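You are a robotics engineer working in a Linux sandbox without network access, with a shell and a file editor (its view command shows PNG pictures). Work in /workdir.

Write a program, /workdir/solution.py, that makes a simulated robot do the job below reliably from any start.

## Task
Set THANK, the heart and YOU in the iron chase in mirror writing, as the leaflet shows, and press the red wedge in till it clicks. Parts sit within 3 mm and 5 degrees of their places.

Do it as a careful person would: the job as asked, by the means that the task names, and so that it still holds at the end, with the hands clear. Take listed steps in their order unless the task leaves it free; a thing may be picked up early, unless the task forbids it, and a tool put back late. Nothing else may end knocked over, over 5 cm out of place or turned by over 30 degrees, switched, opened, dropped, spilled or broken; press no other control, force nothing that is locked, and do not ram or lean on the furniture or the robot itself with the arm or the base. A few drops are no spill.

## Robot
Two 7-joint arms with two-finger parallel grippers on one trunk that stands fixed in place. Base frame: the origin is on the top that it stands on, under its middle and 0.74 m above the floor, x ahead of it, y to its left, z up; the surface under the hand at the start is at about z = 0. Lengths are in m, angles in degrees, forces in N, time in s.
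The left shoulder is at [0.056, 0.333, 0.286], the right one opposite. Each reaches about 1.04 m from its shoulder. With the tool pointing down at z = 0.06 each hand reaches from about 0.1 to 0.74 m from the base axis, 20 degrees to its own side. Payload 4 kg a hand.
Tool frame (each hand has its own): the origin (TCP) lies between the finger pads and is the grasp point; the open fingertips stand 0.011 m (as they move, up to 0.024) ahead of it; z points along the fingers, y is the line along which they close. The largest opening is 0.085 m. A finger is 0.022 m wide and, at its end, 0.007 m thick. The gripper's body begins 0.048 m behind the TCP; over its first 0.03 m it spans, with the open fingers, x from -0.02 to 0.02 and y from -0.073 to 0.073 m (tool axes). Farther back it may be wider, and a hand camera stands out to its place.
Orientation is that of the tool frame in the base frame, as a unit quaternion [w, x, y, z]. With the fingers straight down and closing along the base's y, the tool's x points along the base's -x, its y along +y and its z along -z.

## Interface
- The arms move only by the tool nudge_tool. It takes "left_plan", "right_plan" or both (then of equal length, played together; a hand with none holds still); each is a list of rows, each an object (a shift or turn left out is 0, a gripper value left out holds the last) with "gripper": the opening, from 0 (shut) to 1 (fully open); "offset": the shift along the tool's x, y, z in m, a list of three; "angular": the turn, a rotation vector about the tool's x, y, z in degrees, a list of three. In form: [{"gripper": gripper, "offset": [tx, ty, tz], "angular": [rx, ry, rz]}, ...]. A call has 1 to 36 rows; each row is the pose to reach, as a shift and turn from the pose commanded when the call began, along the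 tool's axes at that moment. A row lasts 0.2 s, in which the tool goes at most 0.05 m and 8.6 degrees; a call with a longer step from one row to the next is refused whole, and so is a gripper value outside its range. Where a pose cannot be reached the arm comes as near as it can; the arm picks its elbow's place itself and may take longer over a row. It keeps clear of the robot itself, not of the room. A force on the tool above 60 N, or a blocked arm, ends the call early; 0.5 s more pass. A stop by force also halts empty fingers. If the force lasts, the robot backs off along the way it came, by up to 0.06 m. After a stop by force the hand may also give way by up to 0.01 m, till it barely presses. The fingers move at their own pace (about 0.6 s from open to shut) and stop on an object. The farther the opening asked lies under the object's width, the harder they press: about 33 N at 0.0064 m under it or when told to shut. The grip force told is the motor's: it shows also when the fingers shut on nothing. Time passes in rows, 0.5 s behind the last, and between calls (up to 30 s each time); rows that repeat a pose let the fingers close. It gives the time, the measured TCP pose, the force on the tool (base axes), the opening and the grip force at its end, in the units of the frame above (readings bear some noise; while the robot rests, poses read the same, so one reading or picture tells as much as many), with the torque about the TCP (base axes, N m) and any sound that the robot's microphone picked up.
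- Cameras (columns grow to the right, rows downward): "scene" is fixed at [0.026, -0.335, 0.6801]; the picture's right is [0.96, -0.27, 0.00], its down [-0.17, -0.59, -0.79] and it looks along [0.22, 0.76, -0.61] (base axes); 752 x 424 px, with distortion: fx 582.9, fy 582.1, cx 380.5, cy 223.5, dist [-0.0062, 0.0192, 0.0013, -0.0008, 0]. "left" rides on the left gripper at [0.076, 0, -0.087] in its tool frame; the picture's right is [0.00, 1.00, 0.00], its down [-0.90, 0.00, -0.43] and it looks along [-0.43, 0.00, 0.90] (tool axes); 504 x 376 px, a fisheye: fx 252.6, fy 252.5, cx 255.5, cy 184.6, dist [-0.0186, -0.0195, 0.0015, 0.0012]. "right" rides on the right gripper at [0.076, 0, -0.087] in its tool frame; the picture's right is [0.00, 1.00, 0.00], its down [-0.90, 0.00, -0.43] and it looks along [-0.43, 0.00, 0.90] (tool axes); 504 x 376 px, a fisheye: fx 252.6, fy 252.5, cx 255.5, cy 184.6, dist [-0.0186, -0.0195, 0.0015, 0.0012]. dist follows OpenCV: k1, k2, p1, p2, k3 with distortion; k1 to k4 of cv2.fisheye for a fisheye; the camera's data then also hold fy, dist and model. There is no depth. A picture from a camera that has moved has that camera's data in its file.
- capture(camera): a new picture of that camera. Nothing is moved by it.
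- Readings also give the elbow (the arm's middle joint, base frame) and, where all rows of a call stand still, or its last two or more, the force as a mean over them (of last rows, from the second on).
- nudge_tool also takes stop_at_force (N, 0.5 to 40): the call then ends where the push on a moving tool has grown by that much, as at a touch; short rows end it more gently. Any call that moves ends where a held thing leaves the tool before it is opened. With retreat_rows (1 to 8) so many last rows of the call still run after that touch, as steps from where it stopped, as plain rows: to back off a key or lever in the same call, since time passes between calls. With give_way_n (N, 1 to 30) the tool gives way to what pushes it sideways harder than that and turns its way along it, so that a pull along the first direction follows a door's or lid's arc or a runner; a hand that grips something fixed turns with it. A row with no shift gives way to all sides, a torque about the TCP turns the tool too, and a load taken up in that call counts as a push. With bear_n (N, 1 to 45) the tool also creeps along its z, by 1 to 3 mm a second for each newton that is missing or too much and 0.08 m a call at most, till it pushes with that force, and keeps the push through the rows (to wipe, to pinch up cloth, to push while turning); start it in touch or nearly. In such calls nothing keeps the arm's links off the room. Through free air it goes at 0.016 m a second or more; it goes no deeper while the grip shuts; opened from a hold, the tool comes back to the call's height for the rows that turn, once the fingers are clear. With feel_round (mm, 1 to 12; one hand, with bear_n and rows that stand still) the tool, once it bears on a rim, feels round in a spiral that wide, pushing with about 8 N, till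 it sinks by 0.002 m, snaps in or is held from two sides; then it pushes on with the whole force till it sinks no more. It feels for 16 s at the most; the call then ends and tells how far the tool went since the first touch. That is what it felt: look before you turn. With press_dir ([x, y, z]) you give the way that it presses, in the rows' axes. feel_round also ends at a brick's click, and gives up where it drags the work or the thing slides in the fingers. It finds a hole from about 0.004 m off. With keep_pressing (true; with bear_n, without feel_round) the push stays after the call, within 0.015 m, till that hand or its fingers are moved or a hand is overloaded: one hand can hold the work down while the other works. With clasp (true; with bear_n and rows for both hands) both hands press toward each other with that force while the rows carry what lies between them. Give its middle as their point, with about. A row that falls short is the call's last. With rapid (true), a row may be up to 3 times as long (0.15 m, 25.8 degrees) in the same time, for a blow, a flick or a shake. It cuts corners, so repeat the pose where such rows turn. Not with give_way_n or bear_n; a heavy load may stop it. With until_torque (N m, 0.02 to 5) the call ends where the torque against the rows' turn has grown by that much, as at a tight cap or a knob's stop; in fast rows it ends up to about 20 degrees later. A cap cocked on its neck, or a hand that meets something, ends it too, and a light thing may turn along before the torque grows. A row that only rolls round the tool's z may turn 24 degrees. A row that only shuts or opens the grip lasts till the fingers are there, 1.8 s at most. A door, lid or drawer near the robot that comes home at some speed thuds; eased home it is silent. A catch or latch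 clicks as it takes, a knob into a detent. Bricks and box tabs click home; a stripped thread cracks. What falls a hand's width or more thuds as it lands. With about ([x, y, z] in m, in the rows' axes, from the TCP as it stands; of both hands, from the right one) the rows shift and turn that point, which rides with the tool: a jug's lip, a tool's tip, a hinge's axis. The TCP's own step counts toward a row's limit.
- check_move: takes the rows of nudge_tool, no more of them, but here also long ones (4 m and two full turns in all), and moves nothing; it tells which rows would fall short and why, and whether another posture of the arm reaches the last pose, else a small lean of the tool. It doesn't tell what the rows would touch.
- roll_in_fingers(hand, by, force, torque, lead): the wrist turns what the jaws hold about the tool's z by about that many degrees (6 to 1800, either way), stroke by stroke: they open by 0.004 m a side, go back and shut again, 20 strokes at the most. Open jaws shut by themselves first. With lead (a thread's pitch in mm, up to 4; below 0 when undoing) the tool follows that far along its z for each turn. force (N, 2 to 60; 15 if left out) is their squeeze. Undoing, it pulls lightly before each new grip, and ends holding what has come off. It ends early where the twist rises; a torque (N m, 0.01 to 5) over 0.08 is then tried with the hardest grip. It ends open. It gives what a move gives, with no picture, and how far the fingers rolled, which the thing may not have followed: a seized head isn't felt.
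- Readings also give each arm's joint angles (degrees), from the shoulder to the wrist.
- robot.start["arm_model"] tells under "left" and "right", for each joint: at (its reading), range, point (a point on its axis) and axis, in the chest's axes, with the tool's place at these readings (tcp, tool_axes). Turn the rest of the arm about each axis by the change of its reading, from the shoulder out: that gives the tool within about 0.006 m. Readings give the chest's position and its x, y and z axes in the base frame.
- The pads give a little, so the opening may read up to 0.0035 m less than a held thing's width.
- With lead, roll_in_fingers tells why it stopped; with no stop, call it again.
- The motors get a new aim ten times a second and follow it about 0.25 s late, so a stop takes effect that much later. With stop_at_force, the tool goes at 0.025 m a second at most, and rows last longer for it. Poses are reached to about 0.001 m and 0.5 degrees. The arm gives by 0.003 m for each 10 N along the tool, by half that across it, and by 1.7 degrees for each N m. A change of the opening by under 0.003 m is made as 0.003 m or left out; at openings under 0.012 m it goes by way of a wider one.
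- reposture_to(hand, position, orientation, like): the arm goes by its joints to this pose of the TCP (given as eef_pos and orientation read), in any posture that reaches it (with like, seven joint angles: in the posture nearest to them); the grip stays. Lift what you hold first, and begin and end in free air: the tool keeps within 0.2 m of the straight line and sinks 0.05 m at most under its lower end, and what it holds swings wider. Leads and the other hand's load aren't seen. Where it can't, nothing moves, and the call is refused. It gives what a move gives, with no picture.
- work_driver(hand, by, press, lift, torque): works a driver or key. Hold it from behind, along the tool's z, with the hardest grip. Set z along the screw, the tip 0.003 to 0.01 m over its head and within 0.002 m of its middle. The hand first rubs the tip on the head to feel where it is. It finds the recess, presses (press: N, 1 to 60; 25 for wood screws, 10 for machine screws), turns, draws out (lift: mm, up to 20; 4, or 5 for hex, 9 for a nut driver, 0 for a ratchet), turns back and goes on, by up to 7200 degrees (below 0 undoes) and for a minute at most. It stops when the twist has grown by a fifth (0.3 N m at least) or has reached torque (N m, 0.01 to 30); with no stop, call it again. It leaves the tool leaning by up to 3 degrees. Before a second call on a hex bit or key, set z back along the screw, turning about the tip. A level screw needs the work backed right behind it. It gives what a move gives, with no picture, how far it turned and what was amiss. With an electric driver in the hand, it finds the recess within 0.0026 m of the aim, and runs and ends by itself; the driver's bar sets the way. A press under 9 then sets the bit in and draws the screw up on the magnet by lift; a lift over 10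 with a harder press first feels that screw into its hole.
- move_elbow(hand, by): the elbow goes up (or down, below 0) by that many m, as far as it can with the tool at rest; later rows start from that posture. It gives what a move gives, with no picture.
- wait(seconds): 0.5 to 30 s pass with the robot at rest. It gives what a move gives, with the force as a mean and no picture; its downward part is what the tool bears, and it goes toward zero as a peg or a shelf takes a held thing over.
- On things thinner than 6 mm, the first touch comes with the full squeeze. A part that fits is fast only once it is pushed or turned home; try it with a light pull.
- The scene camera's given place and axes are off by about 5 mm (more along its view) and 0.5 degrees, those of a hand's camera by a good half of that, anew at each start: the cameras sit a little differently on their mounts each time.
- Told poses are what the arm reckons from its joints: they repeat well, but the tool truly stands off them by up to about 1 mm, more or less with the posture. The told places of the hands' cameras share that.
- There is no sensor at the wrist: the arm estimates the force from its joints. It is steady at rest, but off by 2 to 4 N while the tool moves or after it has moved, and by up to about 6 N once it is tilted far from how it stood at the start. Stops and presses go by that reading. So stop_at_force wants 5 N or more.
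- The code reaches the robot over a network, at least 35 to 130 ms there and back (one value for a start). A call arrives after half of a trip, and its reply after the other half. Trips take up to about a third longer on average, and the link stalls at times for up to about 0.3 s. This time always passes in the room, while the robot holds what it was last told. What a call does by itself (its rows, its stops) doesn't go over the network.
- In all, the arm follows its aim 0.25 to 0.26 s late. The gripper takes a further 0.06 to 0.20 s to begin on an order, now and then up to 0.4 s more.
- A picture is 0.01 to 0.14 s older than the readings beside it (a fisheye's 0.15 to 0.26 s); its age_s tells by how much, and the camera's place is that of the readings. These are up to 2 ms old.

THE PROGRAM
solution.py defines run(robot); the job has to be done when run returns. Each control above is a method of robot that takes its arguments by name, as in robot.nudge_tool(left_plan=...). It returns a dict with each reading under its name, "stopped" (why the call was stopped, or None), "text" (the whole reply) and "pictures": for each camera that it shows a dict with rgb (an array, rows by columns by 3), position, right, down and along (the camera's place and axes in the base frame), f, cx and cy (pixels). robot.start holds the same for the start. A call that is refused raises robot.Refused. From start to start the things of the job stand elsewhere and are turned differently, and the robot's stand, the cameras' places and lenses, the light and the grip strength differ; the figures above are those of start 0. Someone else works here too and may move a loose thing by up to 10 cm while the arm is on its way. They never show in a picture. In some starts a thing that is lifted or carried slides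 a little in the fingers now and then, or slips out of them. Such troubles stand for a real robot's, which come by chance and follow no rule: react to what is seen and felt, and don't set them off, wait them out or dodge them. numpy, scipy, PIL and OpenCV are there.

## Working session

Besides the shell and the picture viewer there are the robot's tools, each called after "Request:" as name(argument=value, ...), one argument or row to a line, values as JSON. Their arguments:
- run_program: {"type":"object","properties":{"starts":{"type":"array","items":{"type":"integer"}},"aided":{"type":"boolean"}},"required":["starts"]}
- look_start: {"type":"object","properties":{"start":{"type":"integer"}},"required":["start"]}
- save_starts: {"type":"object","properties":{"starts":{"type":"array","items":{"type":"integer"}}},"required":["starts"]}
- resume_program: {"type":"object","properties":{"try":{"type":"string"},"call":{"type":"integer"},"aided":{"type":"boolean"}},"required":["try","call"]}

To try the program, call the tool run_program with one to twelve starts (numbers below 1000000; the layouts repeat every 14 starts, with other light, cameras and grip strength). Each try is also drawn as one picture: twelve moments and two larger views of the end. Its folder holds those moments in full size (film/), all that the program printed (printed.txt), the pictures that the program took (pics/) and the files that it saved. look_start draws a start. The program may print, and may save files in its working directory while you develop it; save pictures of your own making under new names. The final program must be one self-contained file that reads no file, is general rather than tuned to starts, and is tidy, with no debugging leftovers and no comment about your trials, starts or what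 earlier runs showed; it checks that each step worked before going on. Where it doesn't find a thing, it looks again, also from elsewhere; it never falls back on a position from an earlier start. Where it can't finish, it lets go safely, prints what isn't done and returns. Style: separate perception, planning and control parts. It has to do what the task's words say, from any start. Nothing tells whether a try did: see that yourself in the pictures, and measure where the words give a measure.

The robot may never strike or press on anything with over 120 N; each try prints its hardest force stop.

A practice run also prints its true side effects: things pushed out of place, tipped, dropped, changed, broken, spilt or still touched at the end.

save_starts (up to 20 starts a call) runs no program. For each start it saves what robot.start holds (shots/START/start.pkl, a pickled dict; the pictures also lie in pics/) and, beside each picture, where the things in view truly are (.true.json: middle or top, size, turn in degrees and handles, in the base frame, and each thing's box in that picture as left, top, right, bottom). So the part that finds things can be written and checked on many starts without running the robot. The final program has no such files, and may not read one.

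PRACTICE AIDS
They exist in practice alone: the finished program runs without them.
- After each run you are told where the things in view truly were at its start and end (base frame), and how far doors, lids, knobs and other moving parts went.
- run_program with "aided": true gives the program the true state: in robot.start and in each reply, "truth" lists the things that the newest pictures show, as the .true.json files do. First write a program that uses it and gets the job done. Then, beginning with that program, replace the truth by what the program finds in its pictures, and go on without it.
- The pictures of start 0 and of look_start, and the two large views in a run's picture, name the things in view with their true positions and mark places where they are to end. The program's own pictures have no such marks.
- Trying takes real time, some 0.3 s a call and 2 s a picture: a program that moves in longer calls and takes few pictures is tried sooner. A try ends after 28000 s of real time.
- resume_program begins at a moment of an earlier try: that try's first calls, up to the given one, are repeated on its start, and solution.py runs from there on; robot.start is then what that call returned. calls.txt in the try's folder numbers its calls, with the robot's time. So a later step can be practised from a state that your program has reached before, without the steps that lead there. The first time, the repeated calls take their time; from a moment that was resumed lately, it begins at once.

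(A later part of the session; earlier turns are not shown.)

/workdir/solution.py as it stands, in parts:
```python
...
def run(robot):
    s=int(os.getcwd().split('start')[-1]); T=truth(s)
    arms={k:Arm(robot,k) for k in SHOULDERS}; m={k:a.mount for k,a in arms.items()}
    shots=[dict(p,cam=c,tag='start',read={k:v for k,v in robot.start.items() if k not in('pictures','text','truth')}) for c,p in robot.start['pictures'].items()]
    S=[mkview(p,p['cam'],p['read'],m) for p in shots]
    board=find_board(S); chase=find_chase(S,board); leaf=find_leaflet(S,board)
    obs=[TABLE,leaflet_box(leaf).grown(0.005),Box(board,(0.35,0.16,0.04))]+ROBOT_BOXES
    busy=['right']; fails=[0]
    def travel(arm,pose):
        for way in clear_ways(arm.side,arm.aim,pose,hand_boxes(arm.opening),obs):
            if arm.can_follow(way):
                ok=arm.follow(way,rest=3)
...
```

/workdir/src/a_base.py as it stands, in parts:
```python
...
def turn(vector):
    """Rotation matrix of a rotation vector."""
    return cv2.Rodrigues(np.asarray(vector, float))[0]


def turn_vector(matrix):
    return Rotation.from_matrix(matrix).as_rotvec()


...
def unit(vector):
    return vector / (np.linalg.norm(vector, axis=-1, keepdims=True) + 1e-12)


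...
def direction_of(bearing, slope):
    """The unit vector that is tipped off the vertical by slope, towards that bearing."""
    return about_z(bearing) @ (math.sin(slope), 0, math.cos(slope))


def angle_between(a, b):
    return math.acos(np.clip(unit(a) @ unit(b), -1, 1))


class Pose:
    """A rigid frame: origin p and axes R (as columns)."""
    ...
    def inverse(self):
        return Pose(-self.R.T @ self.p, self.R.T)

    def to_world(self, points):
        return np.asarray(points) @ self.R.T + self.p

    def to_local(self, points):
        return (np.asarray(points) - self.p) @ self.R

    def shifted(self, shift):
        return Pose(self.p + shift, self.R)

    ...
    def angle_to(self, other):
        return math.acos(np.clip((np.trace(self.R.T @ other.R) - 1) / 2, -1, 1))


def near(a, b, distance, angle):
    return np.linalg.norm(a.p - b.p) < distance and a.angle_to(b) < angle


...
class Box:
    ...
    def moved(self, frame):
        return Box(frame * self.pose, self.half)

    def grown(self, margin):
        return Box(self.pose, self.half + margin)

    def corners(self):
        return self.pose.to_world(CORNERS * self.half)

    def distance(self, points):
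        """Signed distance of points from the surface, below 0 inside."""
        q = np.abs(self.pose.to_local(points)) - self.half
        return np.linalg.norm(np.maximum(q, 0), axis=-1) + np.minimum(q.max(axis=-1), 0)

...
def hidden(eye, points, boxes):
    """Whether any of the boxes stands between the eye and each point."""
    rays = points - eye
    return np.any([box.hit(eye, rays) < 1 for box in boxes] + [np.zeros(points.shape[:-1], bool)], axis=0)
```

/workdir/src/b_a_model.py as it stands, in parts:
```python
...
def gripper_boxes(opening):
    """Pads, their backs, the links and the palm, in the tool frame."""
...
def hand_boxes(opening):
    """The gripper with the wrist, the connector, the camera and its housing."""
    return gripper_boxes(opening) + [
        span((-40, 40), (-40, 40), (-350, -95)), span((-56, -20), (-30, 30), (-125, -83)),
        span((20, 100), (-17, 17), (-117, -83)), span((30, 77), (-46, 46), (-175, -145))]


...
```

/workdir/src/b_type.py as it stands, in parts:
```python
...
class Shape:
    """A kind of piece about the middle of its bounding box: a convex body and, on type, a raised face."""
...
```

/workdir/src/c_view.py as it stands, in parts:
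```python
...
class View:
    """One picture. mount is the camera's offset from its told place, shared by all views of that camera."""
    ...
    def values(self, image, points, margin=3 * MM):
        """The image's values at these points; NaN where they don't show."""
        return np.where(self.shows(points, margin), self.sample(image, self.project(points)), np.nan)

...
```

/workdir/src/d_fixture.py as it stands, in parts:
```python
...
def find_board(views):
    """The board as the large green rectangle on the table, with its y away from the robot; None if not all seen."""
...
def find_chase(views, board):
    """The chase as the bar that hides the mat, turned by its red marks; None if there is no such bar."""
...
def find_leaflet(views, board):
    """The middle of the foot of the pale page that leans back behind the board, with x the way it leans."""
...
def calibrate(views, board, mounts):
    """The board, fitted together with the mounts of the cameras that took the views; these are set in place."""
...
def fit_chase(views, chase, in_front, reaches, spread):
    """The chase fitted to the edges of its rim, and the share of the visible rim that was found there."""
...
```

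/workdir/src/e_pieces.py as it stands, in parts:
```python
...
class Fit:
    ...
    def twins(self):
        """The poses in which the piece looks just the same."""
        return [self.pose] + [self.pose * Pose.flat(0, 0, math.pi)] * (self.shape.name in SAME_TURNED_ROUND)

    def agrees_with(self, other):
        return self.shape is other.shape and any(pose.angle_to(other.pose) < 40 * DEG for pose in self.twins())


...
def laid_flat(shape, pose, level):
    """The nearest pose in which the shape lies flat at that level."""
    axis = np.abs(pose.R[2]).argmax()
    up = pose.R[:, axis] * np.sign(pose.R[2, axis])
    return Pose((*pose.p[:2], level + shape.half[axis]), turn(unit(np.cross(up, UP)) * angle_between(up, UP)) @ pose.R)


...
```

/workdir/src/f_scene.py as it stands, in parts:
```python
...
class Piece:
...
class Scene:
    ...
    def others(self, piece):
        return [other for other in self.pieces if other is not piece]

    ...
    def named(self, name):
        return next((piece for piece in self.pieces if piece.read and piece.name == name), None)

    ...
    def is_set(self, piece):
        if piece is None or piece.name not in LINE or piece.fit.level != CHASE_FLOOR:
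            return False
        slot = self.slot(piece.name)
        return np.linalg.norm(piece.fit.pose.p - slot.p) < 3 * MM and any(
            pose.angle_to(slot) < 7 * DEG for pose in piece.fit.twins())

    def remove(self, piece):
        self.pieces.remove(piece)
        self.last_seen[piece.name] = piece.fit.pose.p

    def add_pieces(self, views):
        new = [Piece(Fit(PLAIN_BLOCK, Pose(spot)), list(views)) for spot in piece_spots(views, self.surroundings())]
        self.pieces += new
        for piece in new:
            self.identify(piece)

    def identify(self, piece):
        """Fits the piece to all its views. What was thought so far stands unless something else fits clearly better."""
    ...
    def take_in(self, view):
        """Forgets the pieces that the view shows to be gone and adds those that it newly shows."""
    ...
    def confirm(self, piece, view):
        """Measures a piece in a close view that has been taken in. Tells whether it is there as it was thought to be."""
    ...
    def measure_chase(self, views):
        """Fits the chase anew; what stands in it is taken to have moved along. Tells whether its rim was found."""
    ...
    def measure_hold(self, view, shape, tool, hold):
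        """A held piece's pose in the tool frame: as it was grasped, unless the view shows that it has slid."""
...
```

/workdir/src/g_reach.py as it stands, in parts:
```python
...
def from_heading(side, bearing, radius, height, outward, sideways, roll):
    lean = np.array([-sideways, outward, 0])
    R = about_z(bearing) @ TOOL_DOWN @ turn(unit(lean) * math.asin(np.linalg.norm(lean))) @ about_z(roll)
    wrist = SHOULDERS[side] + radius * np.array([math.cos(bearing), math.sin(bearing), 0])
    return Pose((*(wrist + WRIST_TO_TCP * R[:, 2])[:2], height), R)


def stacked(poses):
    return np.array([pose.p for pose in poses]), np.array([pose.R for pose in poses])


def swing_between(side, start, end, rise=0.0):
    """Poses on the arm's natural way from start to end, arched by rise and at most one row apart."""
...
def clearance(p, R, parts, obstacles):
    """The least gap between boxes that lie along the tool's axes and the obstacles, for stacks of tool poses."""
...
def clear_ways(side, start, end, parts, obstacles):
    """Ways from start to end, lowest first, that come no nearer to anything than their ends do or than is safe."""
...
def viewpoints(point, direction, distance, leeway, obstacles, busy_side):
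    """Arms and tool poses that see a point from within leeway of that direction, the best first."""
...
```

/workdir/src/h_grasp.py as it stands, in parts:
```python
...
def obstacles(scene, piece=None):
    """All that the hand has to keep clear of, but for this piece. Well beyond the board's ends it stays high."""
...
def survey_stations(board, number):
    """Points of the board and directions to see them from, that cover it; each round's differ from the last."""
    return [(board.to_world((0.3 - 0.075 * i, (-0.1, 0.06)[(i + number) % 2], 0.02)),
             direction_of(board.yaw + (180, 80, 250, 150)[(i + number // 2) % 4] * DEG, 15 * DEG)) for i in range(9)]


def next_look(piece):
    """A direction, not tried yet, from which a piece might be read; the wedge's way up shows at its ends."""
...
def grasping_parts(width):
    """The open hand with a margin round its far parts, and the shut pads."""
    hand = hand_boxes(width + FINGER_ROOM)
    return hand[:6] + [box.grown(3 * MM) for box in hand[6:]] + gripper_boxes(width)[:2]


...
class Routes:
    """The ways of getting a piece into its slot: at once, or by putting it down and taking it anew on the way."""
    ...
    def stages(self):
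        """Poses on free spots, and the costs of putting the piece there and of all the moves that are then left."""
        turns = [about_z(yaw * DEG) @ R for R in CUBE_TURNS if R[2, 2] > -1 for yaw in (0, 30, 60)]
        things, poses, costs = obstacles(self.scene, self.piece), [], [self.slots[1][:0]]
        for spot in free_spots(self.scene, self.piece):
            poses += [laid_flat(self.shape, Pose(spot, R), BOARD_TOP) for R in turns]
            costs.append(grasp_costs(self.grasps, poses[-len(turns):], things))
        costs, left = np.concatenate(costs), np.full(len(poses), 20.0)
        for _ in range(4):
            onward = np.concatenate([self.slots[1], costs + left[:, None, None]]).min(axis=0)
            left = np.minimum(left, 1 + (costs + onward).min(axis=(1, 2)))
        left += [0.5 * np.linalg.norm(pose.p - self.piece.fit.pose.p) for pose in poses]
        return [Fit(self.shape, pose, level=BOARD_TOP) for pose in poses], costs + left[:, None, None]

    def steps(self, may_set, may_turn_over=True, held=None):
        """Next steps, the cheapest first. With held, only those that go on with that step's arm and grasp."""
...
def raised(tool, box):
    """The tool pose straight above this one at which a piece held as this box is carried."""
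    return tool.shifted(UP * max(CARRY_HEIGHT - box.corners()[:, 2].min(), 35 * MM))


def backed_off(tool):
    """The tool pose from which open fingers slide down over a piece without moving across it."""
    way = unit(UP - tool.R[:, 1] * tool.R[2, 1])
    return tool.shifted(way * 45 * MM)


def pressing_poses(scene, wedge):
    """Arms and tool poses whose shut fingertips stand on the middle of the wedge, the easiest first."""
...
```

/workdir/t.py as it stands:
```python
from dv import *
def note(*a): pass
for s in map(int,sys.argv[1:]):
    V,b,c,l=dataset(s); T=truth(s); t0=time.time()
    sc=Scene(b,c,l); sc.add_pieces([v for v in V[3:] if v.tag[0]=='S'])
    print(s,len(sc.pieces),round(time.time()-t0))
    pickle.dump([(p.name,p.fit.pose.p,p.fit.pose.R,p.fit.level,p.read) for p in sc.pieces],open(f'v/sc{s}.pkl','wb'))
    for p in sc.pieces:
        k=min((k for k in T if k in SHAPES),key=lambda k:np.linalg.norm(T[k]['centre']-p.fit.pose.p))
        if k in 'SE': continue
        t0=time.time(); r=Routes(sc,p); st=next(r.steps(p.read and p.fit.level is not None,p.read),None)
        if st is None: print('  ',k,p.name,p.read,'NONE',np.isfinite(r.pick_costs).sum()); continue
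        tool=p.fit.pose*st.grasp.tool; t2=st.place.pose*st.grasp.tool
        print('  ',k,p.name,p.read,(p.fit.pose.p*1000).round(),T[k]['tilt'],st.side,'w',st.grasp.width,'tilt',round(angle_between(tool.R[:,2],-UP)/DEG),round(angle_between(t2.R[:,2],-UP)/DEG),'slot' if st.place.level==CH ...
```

```bash
cd /workdir && cat build.py && cat > src/k_arm.py <<'E'


# ======================================================================================================
# Control: one arm
# ======================================================================================================


class Arm:
    """Moves one hand and takes its pictures. Rows count from the commanded pose, so that is kept as aim."""

    def __init__(self, robot, side):
        self.robot, self.side, self.reply = robot, side, robot.start
        self.aim, self.opening = self.pose, self.width
        self.mount = np.zeros(6)
        self.load = None  # the box of what the fingers hold, in the tool frame
        self.heard = ""

    def reading(self, name):
        return self.reply[f"{self.side}_{name}"]

    @property
    def pose(self):
        w, x, y, z = self.reading("orientation")
        return Pose(self.reading("eef_pos"), Rotation.from_quat((x, y, z, w)).as_matrix())

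    @property
    def width(self):
        return self.reading("gripper_width")

    @property
    def parts(self):
        """The hand and its load as boxes along the tool's axes."""
        load = [Box(Pose(self.load.pose.p), np.abs(self.load.pose.R) @ self.load.half)] if self.load else []
        return hand_boxes(self.width) + load

    def rows(self, poses):
        rows, spin = [], np.zeros(3)
        for pose in poses:
            short = turn_vector(self.aim.R.T @ pose.R)
            spin = min(short, short - 2 * math.pi * unit(short), key=lambda way: np.linalg.norm(way - spin))
            rows.append({"offset": self.aim.to_local(pose.p).tolist(), "angular": (spin / DEG).tolist(),
                         "gripper": float(np.clip(self.opening / FULL_OPENING, 0, 1))})
        return rows

    def follow(self, waypoints, step=ROW_SHIFT, rest=0, **options):
        """Goes through the waypoints in straight lines, then rests for some rows. Tells whether it arrived."""
        poses = [self.aim]
        for end in waypoints:
            start = poses[-1]
            shift, spin = end.p - start.p, turn_vector(start.R.T @ end.R)
            count = max(1, math.ceil(np.linalg.norm(shift) / step), math.ceil(np.linalg.norm(spin) / ROW_TURN))
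            poses += [Pose(start.p + shift * t, start.R @ turn(spin * t)) for t in np.arange(1, count + 1) / count]
        poses = poses[1:] + poses[-1:] * rest
        while poses:
            count = next((i for i, pose in enumerate(poses) if i == 36 or pose.angle_to(self.aim) > 170 * DEG),
                         len(poses))
            part, poses = poses[:count], poses[count:]
            self.reply = self.robot.nudge_tool(**{f"{self.side}_plan": self.rows(part)}, **options)
            self.heard += str(self.reply.get("heard", ""))
            if self.reply["stopped"] or "out of reach" in self.reply["text"]:
                note("stopped", self, part[-1])  # dev
                self.aim = self.pose
                return False
            self.aim = part[-1]
        return True

    def settle_at(self, pose):
        """From rest close by, goes to the pose as measured rather than as commanded."""
        self.aim = self.pose
        return self.follow([pose], rest=1)

    def feel_to(self, pose, force=7):
        """Goes straight to the pose unless it touches something first. Tells how far short of it that leaves it."""
        self.follow([pose], step=5 * MM, stop_at_force=force)
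        return np.linalg.norm(self.pose.p - pose.p)

    def can_follow(self, *legs):
        """Asks the robot whether it would get along these lists of poses without meeting a limit or itself."""
        poses = [leg[i] for leg in legs
                 for i in np.unique(np.linspace(len(leg) - 1, 0, 36 // len(legs)).round().astype(int))]
        reply = self.robot.check_move(**{f"{self.side}_plan": self.rows(poses)})
        note("check", reply)  # dev
        return "every row is in reach" in reply["text"]

    def set_opening(self, opening):
        if abs(opening - self.opening) > MM:
            self.opening = opening
            self.follow([self.aim])

    def view_of(self, picture):
        return View(picture, self.mount, [box.moved(self.pose) for box in gripper_boxes(self.width)],
                    [self.load.grown(2 * MM).moved(self.pose)] if self.load else [])

    def look(self):
        return self.view_of(self.robot.capture(camera=self.side)["pictures"][self.side])
E
cat > src/m_job.py <<'E'


# ======================================================================================================
# Control: handling the pieces
# ======================================================================================================

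ENTRY_GAP = 2.5 * MM  # a letter goes down this far from its neighbour and is then slid up to it
ENTRY_TRIES = np.array([0, 1, -1, 2, -2, 3, -3]) * 0.7 * MM  # sideways, while it lands on the rim
PRESSES = (20, 30, 38, 45)


class Upset(Exception):
    """Something went otherwise than planned; the job goes on from what is then seen."""


class Stuck(Exception):
    """The job can't be finished."""


class Hands:
    """Both arms, of which one works while the other rests."""

    def __init__(self, robot):
        self.arms = {side: Arm(robot, side) for side in SIDES}
        self.arm, self.scene = self.arms["right"], None
        self.held = None  # the piece in the fingers
        self.entry_aside = 0.0  # where across the channel the last piece went in

    def way_to(self, start, end, parts=None, *onward):
        """A way that is clear of the scene and that the robot can follow, together with any legs after it."""
        ways = clear_ways(self.arm.side, start, end, parts or self.arm.parts, obstacles(self.scene))
        return next((way for way in ways if self.arm.can_follow(way, *onward)), None)

    def go(self, way, rest=3):
        arrived = self.arm.follow(way, rest=rest)
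        self.check_hold()
        if not arrived:
            raise Upset("the arm was stopped on its way")

    def travel(self, pose):
        way = self.way_to(self.arm.aim, pose)
        if way:
            self.go(way)
        return bool(way)

    def rise(self):
        """Takes the hand straight up, clear of the pieces."""
        lowest = min(box.moved(self.arm.pose).corners()[:, 2].min() for box in self.arm.parts)
        if lowest < CARRY_HEIGHT - 5 * MM:
            self.arm.follow([self.arm.aim.shifted(UP * (CARRY_HEIGHT - lowest))], step=15 * MM)

    def park(self):
        resting = from_heading(self.arm.side, *RESTING[self.arm.side])
        if not near(self.arm.aim, resting, 10 * MM, 5 * DEG) and not self.travel(resting):
            self.arm.follow([self.arm.aim.shifted(UP * 0.1)])
            self.travel(resting)

    def use(self, side):
        if side != self.arm.side:
            self.park()
            self.arm = self.arms[side]
        return self.arm

    def view_from(self, point, direction, distance, leeway):
        """A picture of the point from about that direction; None if no hand gets there."""
        for side, pose in viewpoints(point, direction, distance, leeway, obstacles(self.scene), self.arm.side)[:12]:
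            self.use(side)
            if self.travel(pose):
                return self.arm.look()
        return None

    def look(self):
        view = self.arm.look()
        self.scene.take_in(view)
        return view

    def check_hold(self):
        if self.held and self.arm.width < self.arm.opening + 3 * MM:
            self.scene.last_seen[self.held.name] = self.arm.pose.to_world(self.arm.load.pose.p) * (1, 1, 0) + UP * 0.02
            name, self.held, self.arm.load = self.held.name, None, None
            raise Upset(f"{name} slipped out of the fingers")

    def first_possible(self, piece, steps):
        """The first of the steps whose moves the robot can all make, and the way to its start."""
        unreachable, tries = set(), 0
        for step in steps:
            if (step.side, step.grasp) in unreachable:
                continue
            arm = self.use(step.side)
            arm.set_opening(step.grasp.width + FINGER_ROOM)
            tool, down = piece.fit.pose * step.grasp.tool, step.place.pose * step.grasp.tool
            way = self.way_to(arm.aim, backed_off(tool), None, [tool])
            carry = swing_between(step.side, raised(tool, piece.fit.box), raised(down, step.place.box))
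            if not way:
                unreachable.add((step.side, step.grasp))
            elif arm.can_follow(way + [tool], carry + [down]):
                return step, way
            tries += 1
            if tries > 60:
                break
        return None, None

    def pick(self, piece, step, way):
        """Takes the piece up, unless the look from just above it shows it to be otherwise than thought."""
        arm, grasp = self.arm, step.grasp
        self.go(way)
        if not self.scene.confirm(piece, self.look()):
            return False
        tool = piece.fit.pose * grasp.tool
        if clearance(*stacked([tool]), grasping_parts(grasp.width), obstacles(self.scene, piece))[0] < -1.5 * MM:
            return False
        arm.settle_at(backed_off(tool))
        short = arm.feel_to(tool)
        if short > 2.5 * MM:
            short = arm.feel_to(tool, 10)
        if short < 2.5 * MM:
            arm.settle_at(tool)
            arm.set_opening(grasp.width - 10 * MM)
        note("picked", piece, arm, tool, short)  # dev
        if abs(arm.width - grasp.width) > (2.5 * MM if piece.read else 6 * MM):
            arm.set_opening(grasp.width + FINGER_ROOM)
            arm.follow([backed_off(tool)], step=15 * MM)
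            piece.views, piece.looks, piece.read = [], [], False
            self.scene.confirm(piece, self.look())
            raise Upset(f"the grasp of {piece.name} missed")
        arm.opening = min(arm.opening, arm.width - 7 * MM)
        self.scene.remove(piece)
        self.held, arm.load = piece, Box(grasp.tool.inverse(), piece.fit.shape.half)
        self.go([tool.shifted(UP * 10 * MM), raised(tool, piece.fit.box)], rest=0)
        return True

    def tool_for(self, pose):
        """The tool pose that puts the held piece at this pose."""
        return pose * self.arm.load.pose.inverse()

    def deliver(self, steps):
        """Puts the held piece down at the first of the steps' places where that works. Returns that place."""
        failures = 0
        for step in steps:
            if self.room_for(step):
                if self.travel(raised(self.tool_for(step.place.pose), step.place.box)) and self.lower(step):
                    return step.place
                failures += 1
                if failures > 25:
                    break
        raise Stuck(f"there is nowhere to put {self.held.name} down")

    def room_for(self, step):
        tool, things = self.tool_for(step.place.pose), obstacles(self.scene)
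        free = step.place.level == CHASE_FLOOR or all(
            other.fit.box.distance(step.place.pose.p) > 22 * MM for other in self.scene.pieces)
        return free and clearance(*stacked([tool]), grasping_parts(step.grasp.width), things)[0] > -1.2 * MM

    def lower(self, step):
        """From above the step's place, checks the hold and the place, sets the piece down there and lets go."""
        arm, scene, piece = self.arm, self.scene, self.held
        view = self.look()
        arm.load.pose = scene.measure_hold(view, piece.fit.shape, arm.pose, arm.load.pose)
        if step.place.level == CHASE_FLOOR:
            if not scene.measure_chase([view]):
                return False
            slot = Fit(piece.fit.shape, scene.slot(piece.name))
            step.place.pose = min(slot.twins(), key=step.place.pose.angle_to)
        if not self.room_for(step):
            return False
        if not (self.enter_channel(step.place) if step.place.level == CHASE_FLOOR else self.touch_down(step.place)):
            self.rise()
            self.check_hold()
            return False
        rested = laid_flat(piece.fit.shape, arm.pose * arm.load.pose, step.place.level)
        self.held = arm.load = None
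        arm.set_opening(step.grasp.width + FINGER_ROOM)
        piece.fit, piece.views, piece.looks = replace(step.place, pose=rested), [], []
        piece.moves += 1
        scene.pieces.append(piece)
        away = backed_off(arm.aim)
        arm.follow([arm.aim.shifted((away.p - arm.aim.p) / 3)], step=8 * MM)
        self.go([away])
        scene.confirm(piece, self.look())
        return True

    def touch_down(self, place):
        """Lowers the held piece till it touches the mat; how high an unread piece stands isn't known exactly."""
        tool = self.tool_for(place.pose)
        self.arm.settle_at(raised(tool, place.box))
        for force in (6, 10):
            self.arm.feel_to(tool.shifted(-UP * (1.0 if self.held.read else 3.0) * MM), force)
            self.check_hold()
            note("touch", self.arm, tool)  # dev
            if self.arm.pose.p[2] < tool.p[2] + 6 * MM:
                return True
        return False

    def enter_channel(self, place):
        """Lowers the held piece to the chase's floor a little off its neighbour and slides it home."""
        arm, scene, name = self.arm, self.scene, self.held.name
        home, (along, across) = self.tool_for(place.pose), scene.chase.R.T[:2]
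        gap = 0 if name == LINE[-1] else ENTRY_GAP
        for aside in self.entry_aside + ENTRY_TRIES:
            entry = home.shifted(across * aside - along * gap)
            over_rim = entry.shifted(UP * (CHASE_RIM - CHASE_FLOOR + 2.5 * MM))
            arm.settle_at(Pose((*entry.p[:2], max(arm.pose.p[2], over_rim.p[2])), entry.R))
            if arm.pose.p[2] < over_rim.p[2] + MM or arm.feel_to(over_rim) < 2 * MM:
                arm.settle_at(over_rim)
                note("over rim", arm, over_rim)  # dev
                arm.feel_to(entry, 6)
            self.check_hold()
            height = arm.pose.p[2] - entry.p[2]
            note("entry", arm, entry, aside, gap)  # dev
            if 3 * MM < height < 7 * MM:
                arm.feel_to(entry, 12)
                height = arm.pose.p[2] - entry.p[2]
            if height < 3 * MM:
                self.entry_aside = np.clip((self.entry_aside + aside) / 2, -MM, MM)
                if gap:
                    arm.follow([arm.aim.shifted(along * ((home.p - arm.pose.p) @ along))], step=1.5 * MM, rest=1)
                    note("slid", arm, home)  # dev
                return True
            if gap and height > CHASE_RIM - CHASE_FLOOR + 4 * MM:
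                gap += 2.5 * MM
            arm.follow([arm.aim.shifted(UP * 3.5 * MM)], rest=1)
        return False

    def press(self, wedge):
        """Presses the wedge down with shut fingertips, harder by steps, till it clicks. Tells whether it did."""
        for side, tool in pressing_poses(self.scene, wedge)[:12]:
            arm = self.use(side)
            arm.set_opening(0)
            above = tool.shifted(UP * 25 * MM)
            way = self.way_to(arm.aim, above, None, [tool])
            if way:
                break
        else:
            return False
        self.go(way)
        arm.settle_at(above)
        for force in (7, 10):
            if arm.pose.p[2] > tool.p[2] + 3 * MM:
                arm.feel_to(tool, force)
        note("on wedge", arm, tool)  # dev
        for force in PRESSES:
            if self.clicked or arm.pose.p[2] > tool.p[2] + 8 * MM:
                break
            arm.follow([arm.aim], rest=7, bear_n=force, press_dir=(-UP @ arm.aim.R).tolist())
            note("pressed", arm, tool, force)  # dev
            arm.aim = arm.pose
        arm.follow([arm.aim.shifted(UP * 70 * MM)], step=12 * MM, rest=2)
        arm.aim = arm.pose
        return self.clicked

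    @property
    def clicked(self):
        return any(word in arm.heard for arm in self.arms.values() for word in ("snap", "click"))


# ======================================================================================================
# Control: the job
# ======================================================================================================

MOST_ACTIONS = 150


class Job:
    def __init__(self, robot):
        self.robot, self.hands, self.scene = robot, Hands(robot), None
        self.searches = 0
        self.stations = []  # those not yet visited in the present search

    def do(self):
        self.find_workplace()
        for _ in range(MOST_ACTIONS):
            try:
                if self.next_action():
                    return
            except Upset as upset:
                print(f"Going on after a mishap: {upset}.")
                self.free_hand()
        raise Stuck("it took too many tries")

    def next_action(self):
        """Does the next thing that the scene calls for. Tells whether the job is done."""
        scene = self.scene
        name = next((name for name in LINE if not scene.is_set(scene.named(name))), None)
        note("action", self, name)  # dev
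        if name is None:
            return self.lock()
        if name == LINE[-1]:
            for arm in self.hands.arms.values():
                arm.heard = ""
        piece, unread = scene.named(name), [piece for piece in scene.pieces if not piece.read]
        if piece:
            self.searches, self.stations = 0, []
            self.bring(piece)
        elif unread:
            self.read(sorted(unread, key=lambda piece: piece.name != name))
        else:
            self.search(name)
        return False

    def find_workplace(self):
        """Finds board, leaflet and chase, measures the cameras' mounts against the mat and finds the pieces."""
        hands, pictures = self.hands, self.robot.start.get("pictures", {})
        views = [hands.arms[camera].view_of(picture) if camera in SIDES else View(picture, np.zeros(6))
                 for camera, picture in pictures.items()]
        board = find_board(views) if views else None
        for view in self.overview() if board is None else ():
            views.append(view)
            board = find_board(views)
            if board:
                break
        if board is None:
            raise Stuck("the board wasn't found")
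        hands.scene = Scene(board, board, find_leaflet(views, board))
        hands.scene.pieces = [Piece(Fit(Shape("all", (700, 320, 80)), board), [])]
        for side in SIDES:
            hands.use(side)
        close = []
        for number in range(3):
            close += filter(None, (hands.view_from(*station, 0.21, 50 * DEG) for station in survey_stations(board, number)))
            exact = calibrate(close, board, [arm.mount for arm in hands.arms.values()])
            chase = exact and find_chase(close, exact)
            if chase:
                chase, _ = fit_chase(close, chase, [], (5, 4, 3, 2), 5 * MM)
                self.scene = hands.scene = Scene(exact, chase, find_leaflet(views + close, exact))
                return self.scene.add_pieces(close)
        raise Stuck("the chase wasn't found")

    def overview(self):
        """Views of the whole table from high up."""
        yield View(self.robot.capture(camera="scene")["pictures"]["scene"], np.zeros(6))
        for side, bearings in (("left", (30, -20, 65)), ("right", (60, 30, -30, 5))):
            arm = self.hands.arms[side]
            for bearing in bearings:
                way = swing_between(side, arm.aim, from_heading(side, bearing * DEG, 0.33, 0.36, 0, 0, 0))
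                if arm.can_follow(way) and arm.follow(way, rest=3):
                    yield arm.look()

    def look_at(self, point, direction, distance, leeway):
        view = self.hands.view_from(point, direction, distance, leeway)
        if view:
            self.scene.take_in(view)
        return view

    def read(self, pieces):
        """Looks closer at one of the unread pieces; when looks don't help, moves one whose face is hidden."""
        for piece in pieces:
            direction = next_look(piece)
            if direction is not None:
                piece.looks.append(direction)
                view = self.look_at(piece.fit.pose.p, direction, 0.155, 32 * DEG)
                return view and self.scene.confirm(piece, view)
        for piece in pieces:
            if piece.upright:
                piece.read = self.scene.named(piece.name) is None
                if piece.read:
                    return None
        for piece in sorted(pieces, key=lambda piece: piece.upright):
            if not piece.upright and self.move(piece, may_set=False, may_turn_over=piece.moves > 0):
                return None
        raise Stuck("a piece can't be read")

    def search(self, name):
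        """Looks at one more place for a missing piece, beginning where it was last seen."""
        scene = self.scene
        if not self.stations:
            if self.searches == 3:
                raise Stuck(f"{name} wasn't found")
            self.searches += 1
            last = scene.last_seen.get(name, scene.board.p)
            stations = sorted(survey_stations(scene.board, self.searches), key=lambda s: np.linalg.norm(s[0] - last))
            self.stations = [(last, direction_of(bearing * DEG, 15 * DEG)) for bearing in (60, -60)] + stations
        self.look_at(*self.stations.pop(0), 0.21 + 0.02 * self.searches, 50 * DEG)

    def bring(self, piece):
        """Moves a piece on towards its slot, after clearing away what lies there."""
        scene = self.scene
        slot = Box(scene.slot(piece.name), piece.fit.shape.half)
        for other in scene.others(piece):
            if not scene.is_set(other) and slot.distance(other.fit.pose.p) < 30 * MM:
                if self.move(other, may_set=False):
                    return
        if not self.move(piece, may_set=piece.fit.level is not None):
            raise Stuck(f"{piece.name} can't be reached")

    def move(self, piece, may_set, may_turn_over=True):
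        """Makes the next step of a piece's way. Tells whether there was one to try."""
        routes = Routes(self.scene, piece)
        step, way = self.hands.first_possible(piece, routes.steps(may_set, may_turn_over))
        note("step", piece, step)  # dev
        if step and self.hands.pick(piece, step, way):
            self.routes, self.step = routes, step
            self.hands.deliver(itertools.chain([step], routes.steps(False, may_turn_over, held=step)))
        return step is not None

    def lock(self):
        """Checks the whole line from both ends and presses the wedge in. Tells whether all is then as it should be."""
        if self.line_is_right() and (self.hands.clicked or self.hands.press(self.scene.named(LINE[-1]))):
            return self.line_is_right()
        return False

    def line_is_right(self):
        scene = self.scene
        points = [scene.chase.to_world((x * MM, 0, 0.03)) for x in (70, 0, -70)]
        views = [self.look_at(point, direction_of(scene.chase.yaw + 150 * DEG, 10 * DEG), 0.17, 45 * DEG) for point in points]
        views = [view for view in views if view]
        scene.measure_chase(views)
        for piece in filter(None, map(scene.named, LINE)):
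            piece.views = list(views)
            scene.identify(piece)
        note("line", scene)  # dev
        return all(scene.is_set(scene.named(name)) for name in LINE)

    def free_hand(self):
        """Rises, and puts down what is still held."""
        hands = self.hands
        hands.rise()
        if hands.held:
            hands.deliver(self.routes.steps(False, held=self.step))

    def finish(self):
        self.hands.rise()
        if self.hands.scene:
            self.hands.park()


def run(robot):
    robot = Recorder(robot)  # dev
    job = Job(robot)
    try:
        job.do()
        print("The line is set and the wedge has clicked in.")
    except Stuck as trouble:
        print(f"Not finished: {trouble}.")
    finally:  # dev
        robot.save()  # dev
    job.finish()
E
cat > src/z_dev.py <<'E'


# dev
import pickle, time, os
CLOCK = [0.0]
def mm(x, d=1): return np.round(np.asarray(x) / MM, d).tolist()
def rel(a, b):
    return f"d{mm(b.to_local(a.p))} r{np.round(turn_vector(b.R.T @ a.R) / DEG, 1).tolist()}"
def desc(f): return f"{f.shape.name}{mm(f.pose.p, 0)} up{np.round(f.pose.R[2], 1).tolist()} y{f.pose.yaw / DEG:.0f} L{None if f.level is None else round(f.level / MM)}"
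HOOK = [None]
def note(kind, *a):
    if HOOK[0]: HOOK[0](kind, *a)
    t = ""
    if kind == "identify":
        p, fits, patches = a; b = p.fit; r = next((f for f in fits if not f.agrees_with(b)), b)
        t = f"{desc(b)} n{len(patches)} miss{b.cost / (1e-6 + sum(q.unexplained for q in patches)):.2f} rival {r.shape.name} {r.doubt / b.doubt:.2f}"
    elif kind == "gone": t = f"{desc(a[0].fit)} {np.round(a[1:], 2)}"
    elif kind == "unseen": t = desc(a[0].fit)
    elif kind == "confirm": t = f"{a[0].name} {rel(a[1].pose, a[0].fit.pose)} miss{a[1].cost / (1e-6 + a[2][0].unexplained):.2f} vis{a[2][0].visible:.2f}"
    elif kind == "chase": t = f"{rel(a[1], a[0])} share{a[2]:.2f}"
    elif kind == "hold":
        shape, tool, hold, fit, c0, patches = a
        t = f"{shape.name} {rel(fit.pose, tool * hold)} cost {fit.cost:.0f}/{c0:.0f}/{patches[0].unexplained:.0f}"
    elif kind == "stopped": t = f"{a[0].side} {mm(a[0].pose.p - a[1].p)} F{np.round(a[0].reading('ft_force'), 1).tolist()} {str(a[0].reply['stopped'])[:110]}"
    elif kind == "check":
        if "every row is in reach" in a[0]["text"]: return
        t = a[0]["text"][:160].replace("\n", " ")
    elif kind == "picked": t = f"{a[0].name} err{mm(a[1].pose.p - a[2].p)} short{a[3] / MM:.1f} w{a[1].width / MM:.1f}"
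    elif kind in ("touch", "over rim", "entry", "slid", "on wedge", "pressed"):
        t = f"err{mm(a[0].pose.p - a[1].p)} a{a[0].pose.angle_to(a[1]) / DEG:.1f} F{np.round(a[0].reading('ft_force'), 1).tolist()} {[round(x, 4) for x in a[2:]]} {a[0].heard}"
    elif kind == "action": t = f"--- {a[1]} pieces {''.join((p.name[0].lower() if len(p.name) > 1 else p.name) + ('' if p.read else '?') for p in a[0].scene.pieces)}"
    elif kind == "step":
        p, s = a
        t = f"{desc(p.fit)} none" if s is None else f"{desc(p.fit)} {s.side} w{s.grasp.width / MM:.0f} tilt {angle_between((p.fit.pose * s.grasp.tool).R[:, 2], -UP) / DEG:.0f}>{angle_between((s.place.pose * s.grasp.tool).R[:, 2], -UP) / DEG:.0f} to {desc(s.place)}"
    elif kind == "line": t = " ".join(f"{p.name}{mm(a[0].slot(p.name).to_local(p.fit.pose.p)[:2])}" for p in a[0].pieces if p.name in LINE)
    else: t = str(a)
    print(f"{CLOCK[0]:.0f} {kind}: {t}", flush=True)
class Recorder:
    def __init__(self, robot):
        self.robot, self.start, self.Refused, self.log = robot, robot.start, robot.Refused, []
    def __getattr__(self, name):
        def call(**k):
            r = getattr(self.robot, name)(**k); self.log.append((name, k, r)); CLOCK[0] = r.get("clock", CLOCK[0]); return r
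        return call
    def save(self):
        if not getattr(self.robot, "replay", False) is True: pickle.dump((self.start, self.log), open("log.pkl", "wb"))
E
cat > build.py <<'E'
import glob,sys,os,re
FILES=sorted(glob.glob('/workdir/src/*.py'))
def load(g):
    for f in FILES: exec(compile(open(f).read(),f,'exec'),g)
if __name__=='__main__':
    if 'dev' in sys.argv: text=''.join(open(f).read() for f in FILES)
    else: text=''.join(l for f in FILES if 'z_dev' not in f for l in open(f) if not l.rstrip().endswith('# dev'))
    open('/workdir/solution.py','w').write(text); print(len(text.splitlines()),'lines')
E
sed -i 's/^def note(\*a): pass/import dv; dv.note=lambda *a:None/' t.py
export OMP_NUM_THREADS=1 OPENBLAS_NUM_THREADS=1; (python3 t.py 14 15 > v/o1.txt 2>&1 &  python3 t.py 21 23 > v/o2.txt 2>&1; wait); cat v/o1.txt v/o2.txt
```

```text
import glob
def source(upto='z'):
    return ''.join(open(f).read() for f in sorted(glob.glob('/workdir/src/*.py')) if f.split('/')[-1][0]<=upto)
def load(g):
    for f in sorted(glob.glob('/workdir/src/*.py')):
        exec(compile(open(f).read(),f,'exec'),g)
if __name__=='__main__':
    open('/workdir/solution.py','w').write(source())
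14 12 21
   heart heart True [339. 459.  20.] 0 left w 0.028 tilt 0 0 (array([277.,  60.,  20.]), array([0., 0., 1.])) 62 1.0
   N N True [179. 461.  20.] 0 left w 0.028 tilt 15 15 (array([277.,  60.,  20.]), array([0., 0., 1.])) 16 1.0
   Y Y True [273. 605.  20.] 0 left w 0.022 tilt 0 0 (array([277.,  60.,  20.]), array([0., 0., 1.])) 61 1.0
   U U True [231. 119.  20.] 0 right w 0.028 tilt 6 6 slot 119 0.0
   O O True [171. 597.  20.] 0 left w 0.028 tilt 0 0 (array([277.,  60.,  20.]), array([0., 0., 1.])) 40 1.0
   K K True [392. 551.  20.] 0 left w 0.021 tilt 15 15 (array([277.,  60.,  20.]), array([0., 0., 1.])) 35 1.0
   A A True [201. 304.  20.] 0 right w 0.023 tilt 0 0 (array([187., 300.,  20.]), array([0., 0., 1.])) 20 1.0
   wedge wedge False [142. 136.  15.] 21 right w 0.018000000000000002 tilt 18 0 (array([187.,  45.,  19.]), array([0., 0., 1.])) 47 0.9
   H H True [144. 192.  18.] 31 right w 0.022 tilt 18 15 (array([187., 195.,  20.]), array([0., 0., 1.])) 46 0.9
   T T True [259.  -4.  20.] 0 left w 0.028 tilt 12 12 slot 120 0.0
15 12 21
   wedge wedge True [163.  43.  19.] 0 right w 0.028 tilt 0 0 slot 118 0.0
   heart heart True [334. 285.  20.] 0 right w 0.028 tilt 0 0 slot 76 0.0
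   A H False [137.  -8.  11.] 90 right w 0.028 tilt 0 0 (array([187.,  96.,  20.]), array([-1.,  0.,  0.])) 27 1.0
   Y H False [133. 283.  14.] 90 right w 0.022 tilt 15 15 (array([187.,  96.,  23.]), array([0., 1., 0.])) 15 1.0
   N N False [129. 337.  11.] 90 right w 0.028 tilt 30 30 (array([187.,  96.,  20.]), array([1., 0., 0.])) 3 1.0
   T T True [234. -52.  20.] 0 right w 0.028 tilt 0 0 slot 133 0.0
   U U True [202. 151.  20.] 0 right w 0.02 tilt 0 0 (array([187., 141.,  20.]), array([0., 0., 1.])) 56 1.0
   H H True [217.  33.  20.] 0 right w 0.028 tilt 0 0 slot 129 0.0
   O O True [137. 179.  12.] 0 right w 0.028 tilt 0 0 slot 73 0.0
   K K True [255. 348.  20.] 0 right w 0.028 tilt 6 6 slot 32 0.0
21 12 17
   heart heart True [334. 248.  20.] 0 right w 0.028 tilt 0 0 slot 101 0.0
   U U True [241.  22.  20.] 0 right w 0.028 tilt 0 0 slot 121 0.0
   N K False NONE 9
   Y A False [134. 298.  12.] 90 right w 0.028 tilt 30 30 (array([321., -85.,  20.]), array([-1.,  0.,  0.])) 2 1.0
   H H True [141. 173.  17.] 25 right w 0.022 tilt 26 0 (array([186., 170.,  20.]), array([0., 0., 1.])) 44 0.9
   wedge wedge False [130.  97.   9.] 90 right w 0.02 tilt 0 0 (array([186.,  65.,  18.]), array([1., 0., 0.])) 5 0.9
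   A A False [129.  58.  14.] 90 right w 0.023 tilt 30 30 (array([186.,  65.,  23.]), array([ 0., -1.,  0.])) 3 1.0
   T T True [242. -56.  20.] 0 left w 0.028 tilt 0 0 slot 130 0.0
   O U False [201. 389.  20.] 0 right w 0.028 tilt 15 15 (array([186., 350.,  20.]), array([0., 0., 1.])) 29 0.9
   K K True [143. 232.  12.] 0 right w 0.028 tilt 12 12 slot 23 0.0
23 12 16
   wedge wedge False [392.  11.  19.] 0 left w 0.028 tilt 0 0 (array([366.,  15.,  19.]), array([0., 0., 1.])) 108 1.0
   heart heart True [351. 167.  20.] 0 right w 0.028 tilt 0 0 slot 113 0.0
   H N False [129. 349.  11.] 90 right w 0.028 tilt 30 30 (array([261., 135.,  20.]), array([-1.,  0.,  0.])) 5 1.0
   N N False [199. 337.  20.] 0 right w 0.028 tilt 0 0 (array([186., 330.,  20.]), array([0., 0., 1.])) 31 1.0
   O O True [185. 427.  20.] 0 right w 0.028 tilt 12 12 slot 23 0.0
   T T True [126.   8.  12.] 0 right w 0.028 tilt 0 0 slot 65 0.0
   Y Y True [280. 453.  20.] 0 left w 0.028 tilt 15 15 (array([261., 135.,  20.]), array([0., 0., 1.])) 28 1.1
   K K True [199. 148.  20.] 0 right w 0.028 tilt 0 0 slot 105 0.0
   A A True [324.  74.  20.] 0 right w 0.028 tilt 0 0 slot 85 0.0
   U U True [296.  16.  20.] 0 right w 0.028 tilt 12 12 slot 121 0.0
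```

```bash
cd /workdir && python3 - <<'E'
p='src/h_grasp.py'; s=open(p).read()
s=s.replace("for R in CUBE_TURNS if R[2, 2] > -1 for yaw","for R in CUBE_TURNS for yaw")
open(p,'w').write(s)
p='src/m_job.py'; s=open(p).read()
s=s.replace("        self.entry_aside = 0.0  # where across the channel the last piece went in\n","")
s=s.replace("self.entry_aside","arm.entry_aside")
s=s.replace("slot.distance(other.fit.pose.p) < 30 * MM","slot.distance(other.fit.pose.to_world(other.fit.shape.skin)).min() < 16 * MM")
open(p,'w').write(s)
p='src/k_arm.py'; s=open(p).read()
s=s.replace('''        self.heard = ""
''','''        self.entry_aside = 0.0  # how far off the channel's measured middle its pieces have gone in
        self.heard = ""
''')
open(p,'w').write(s)
E
python3 build.py dev
```

```text
1899 lines
```

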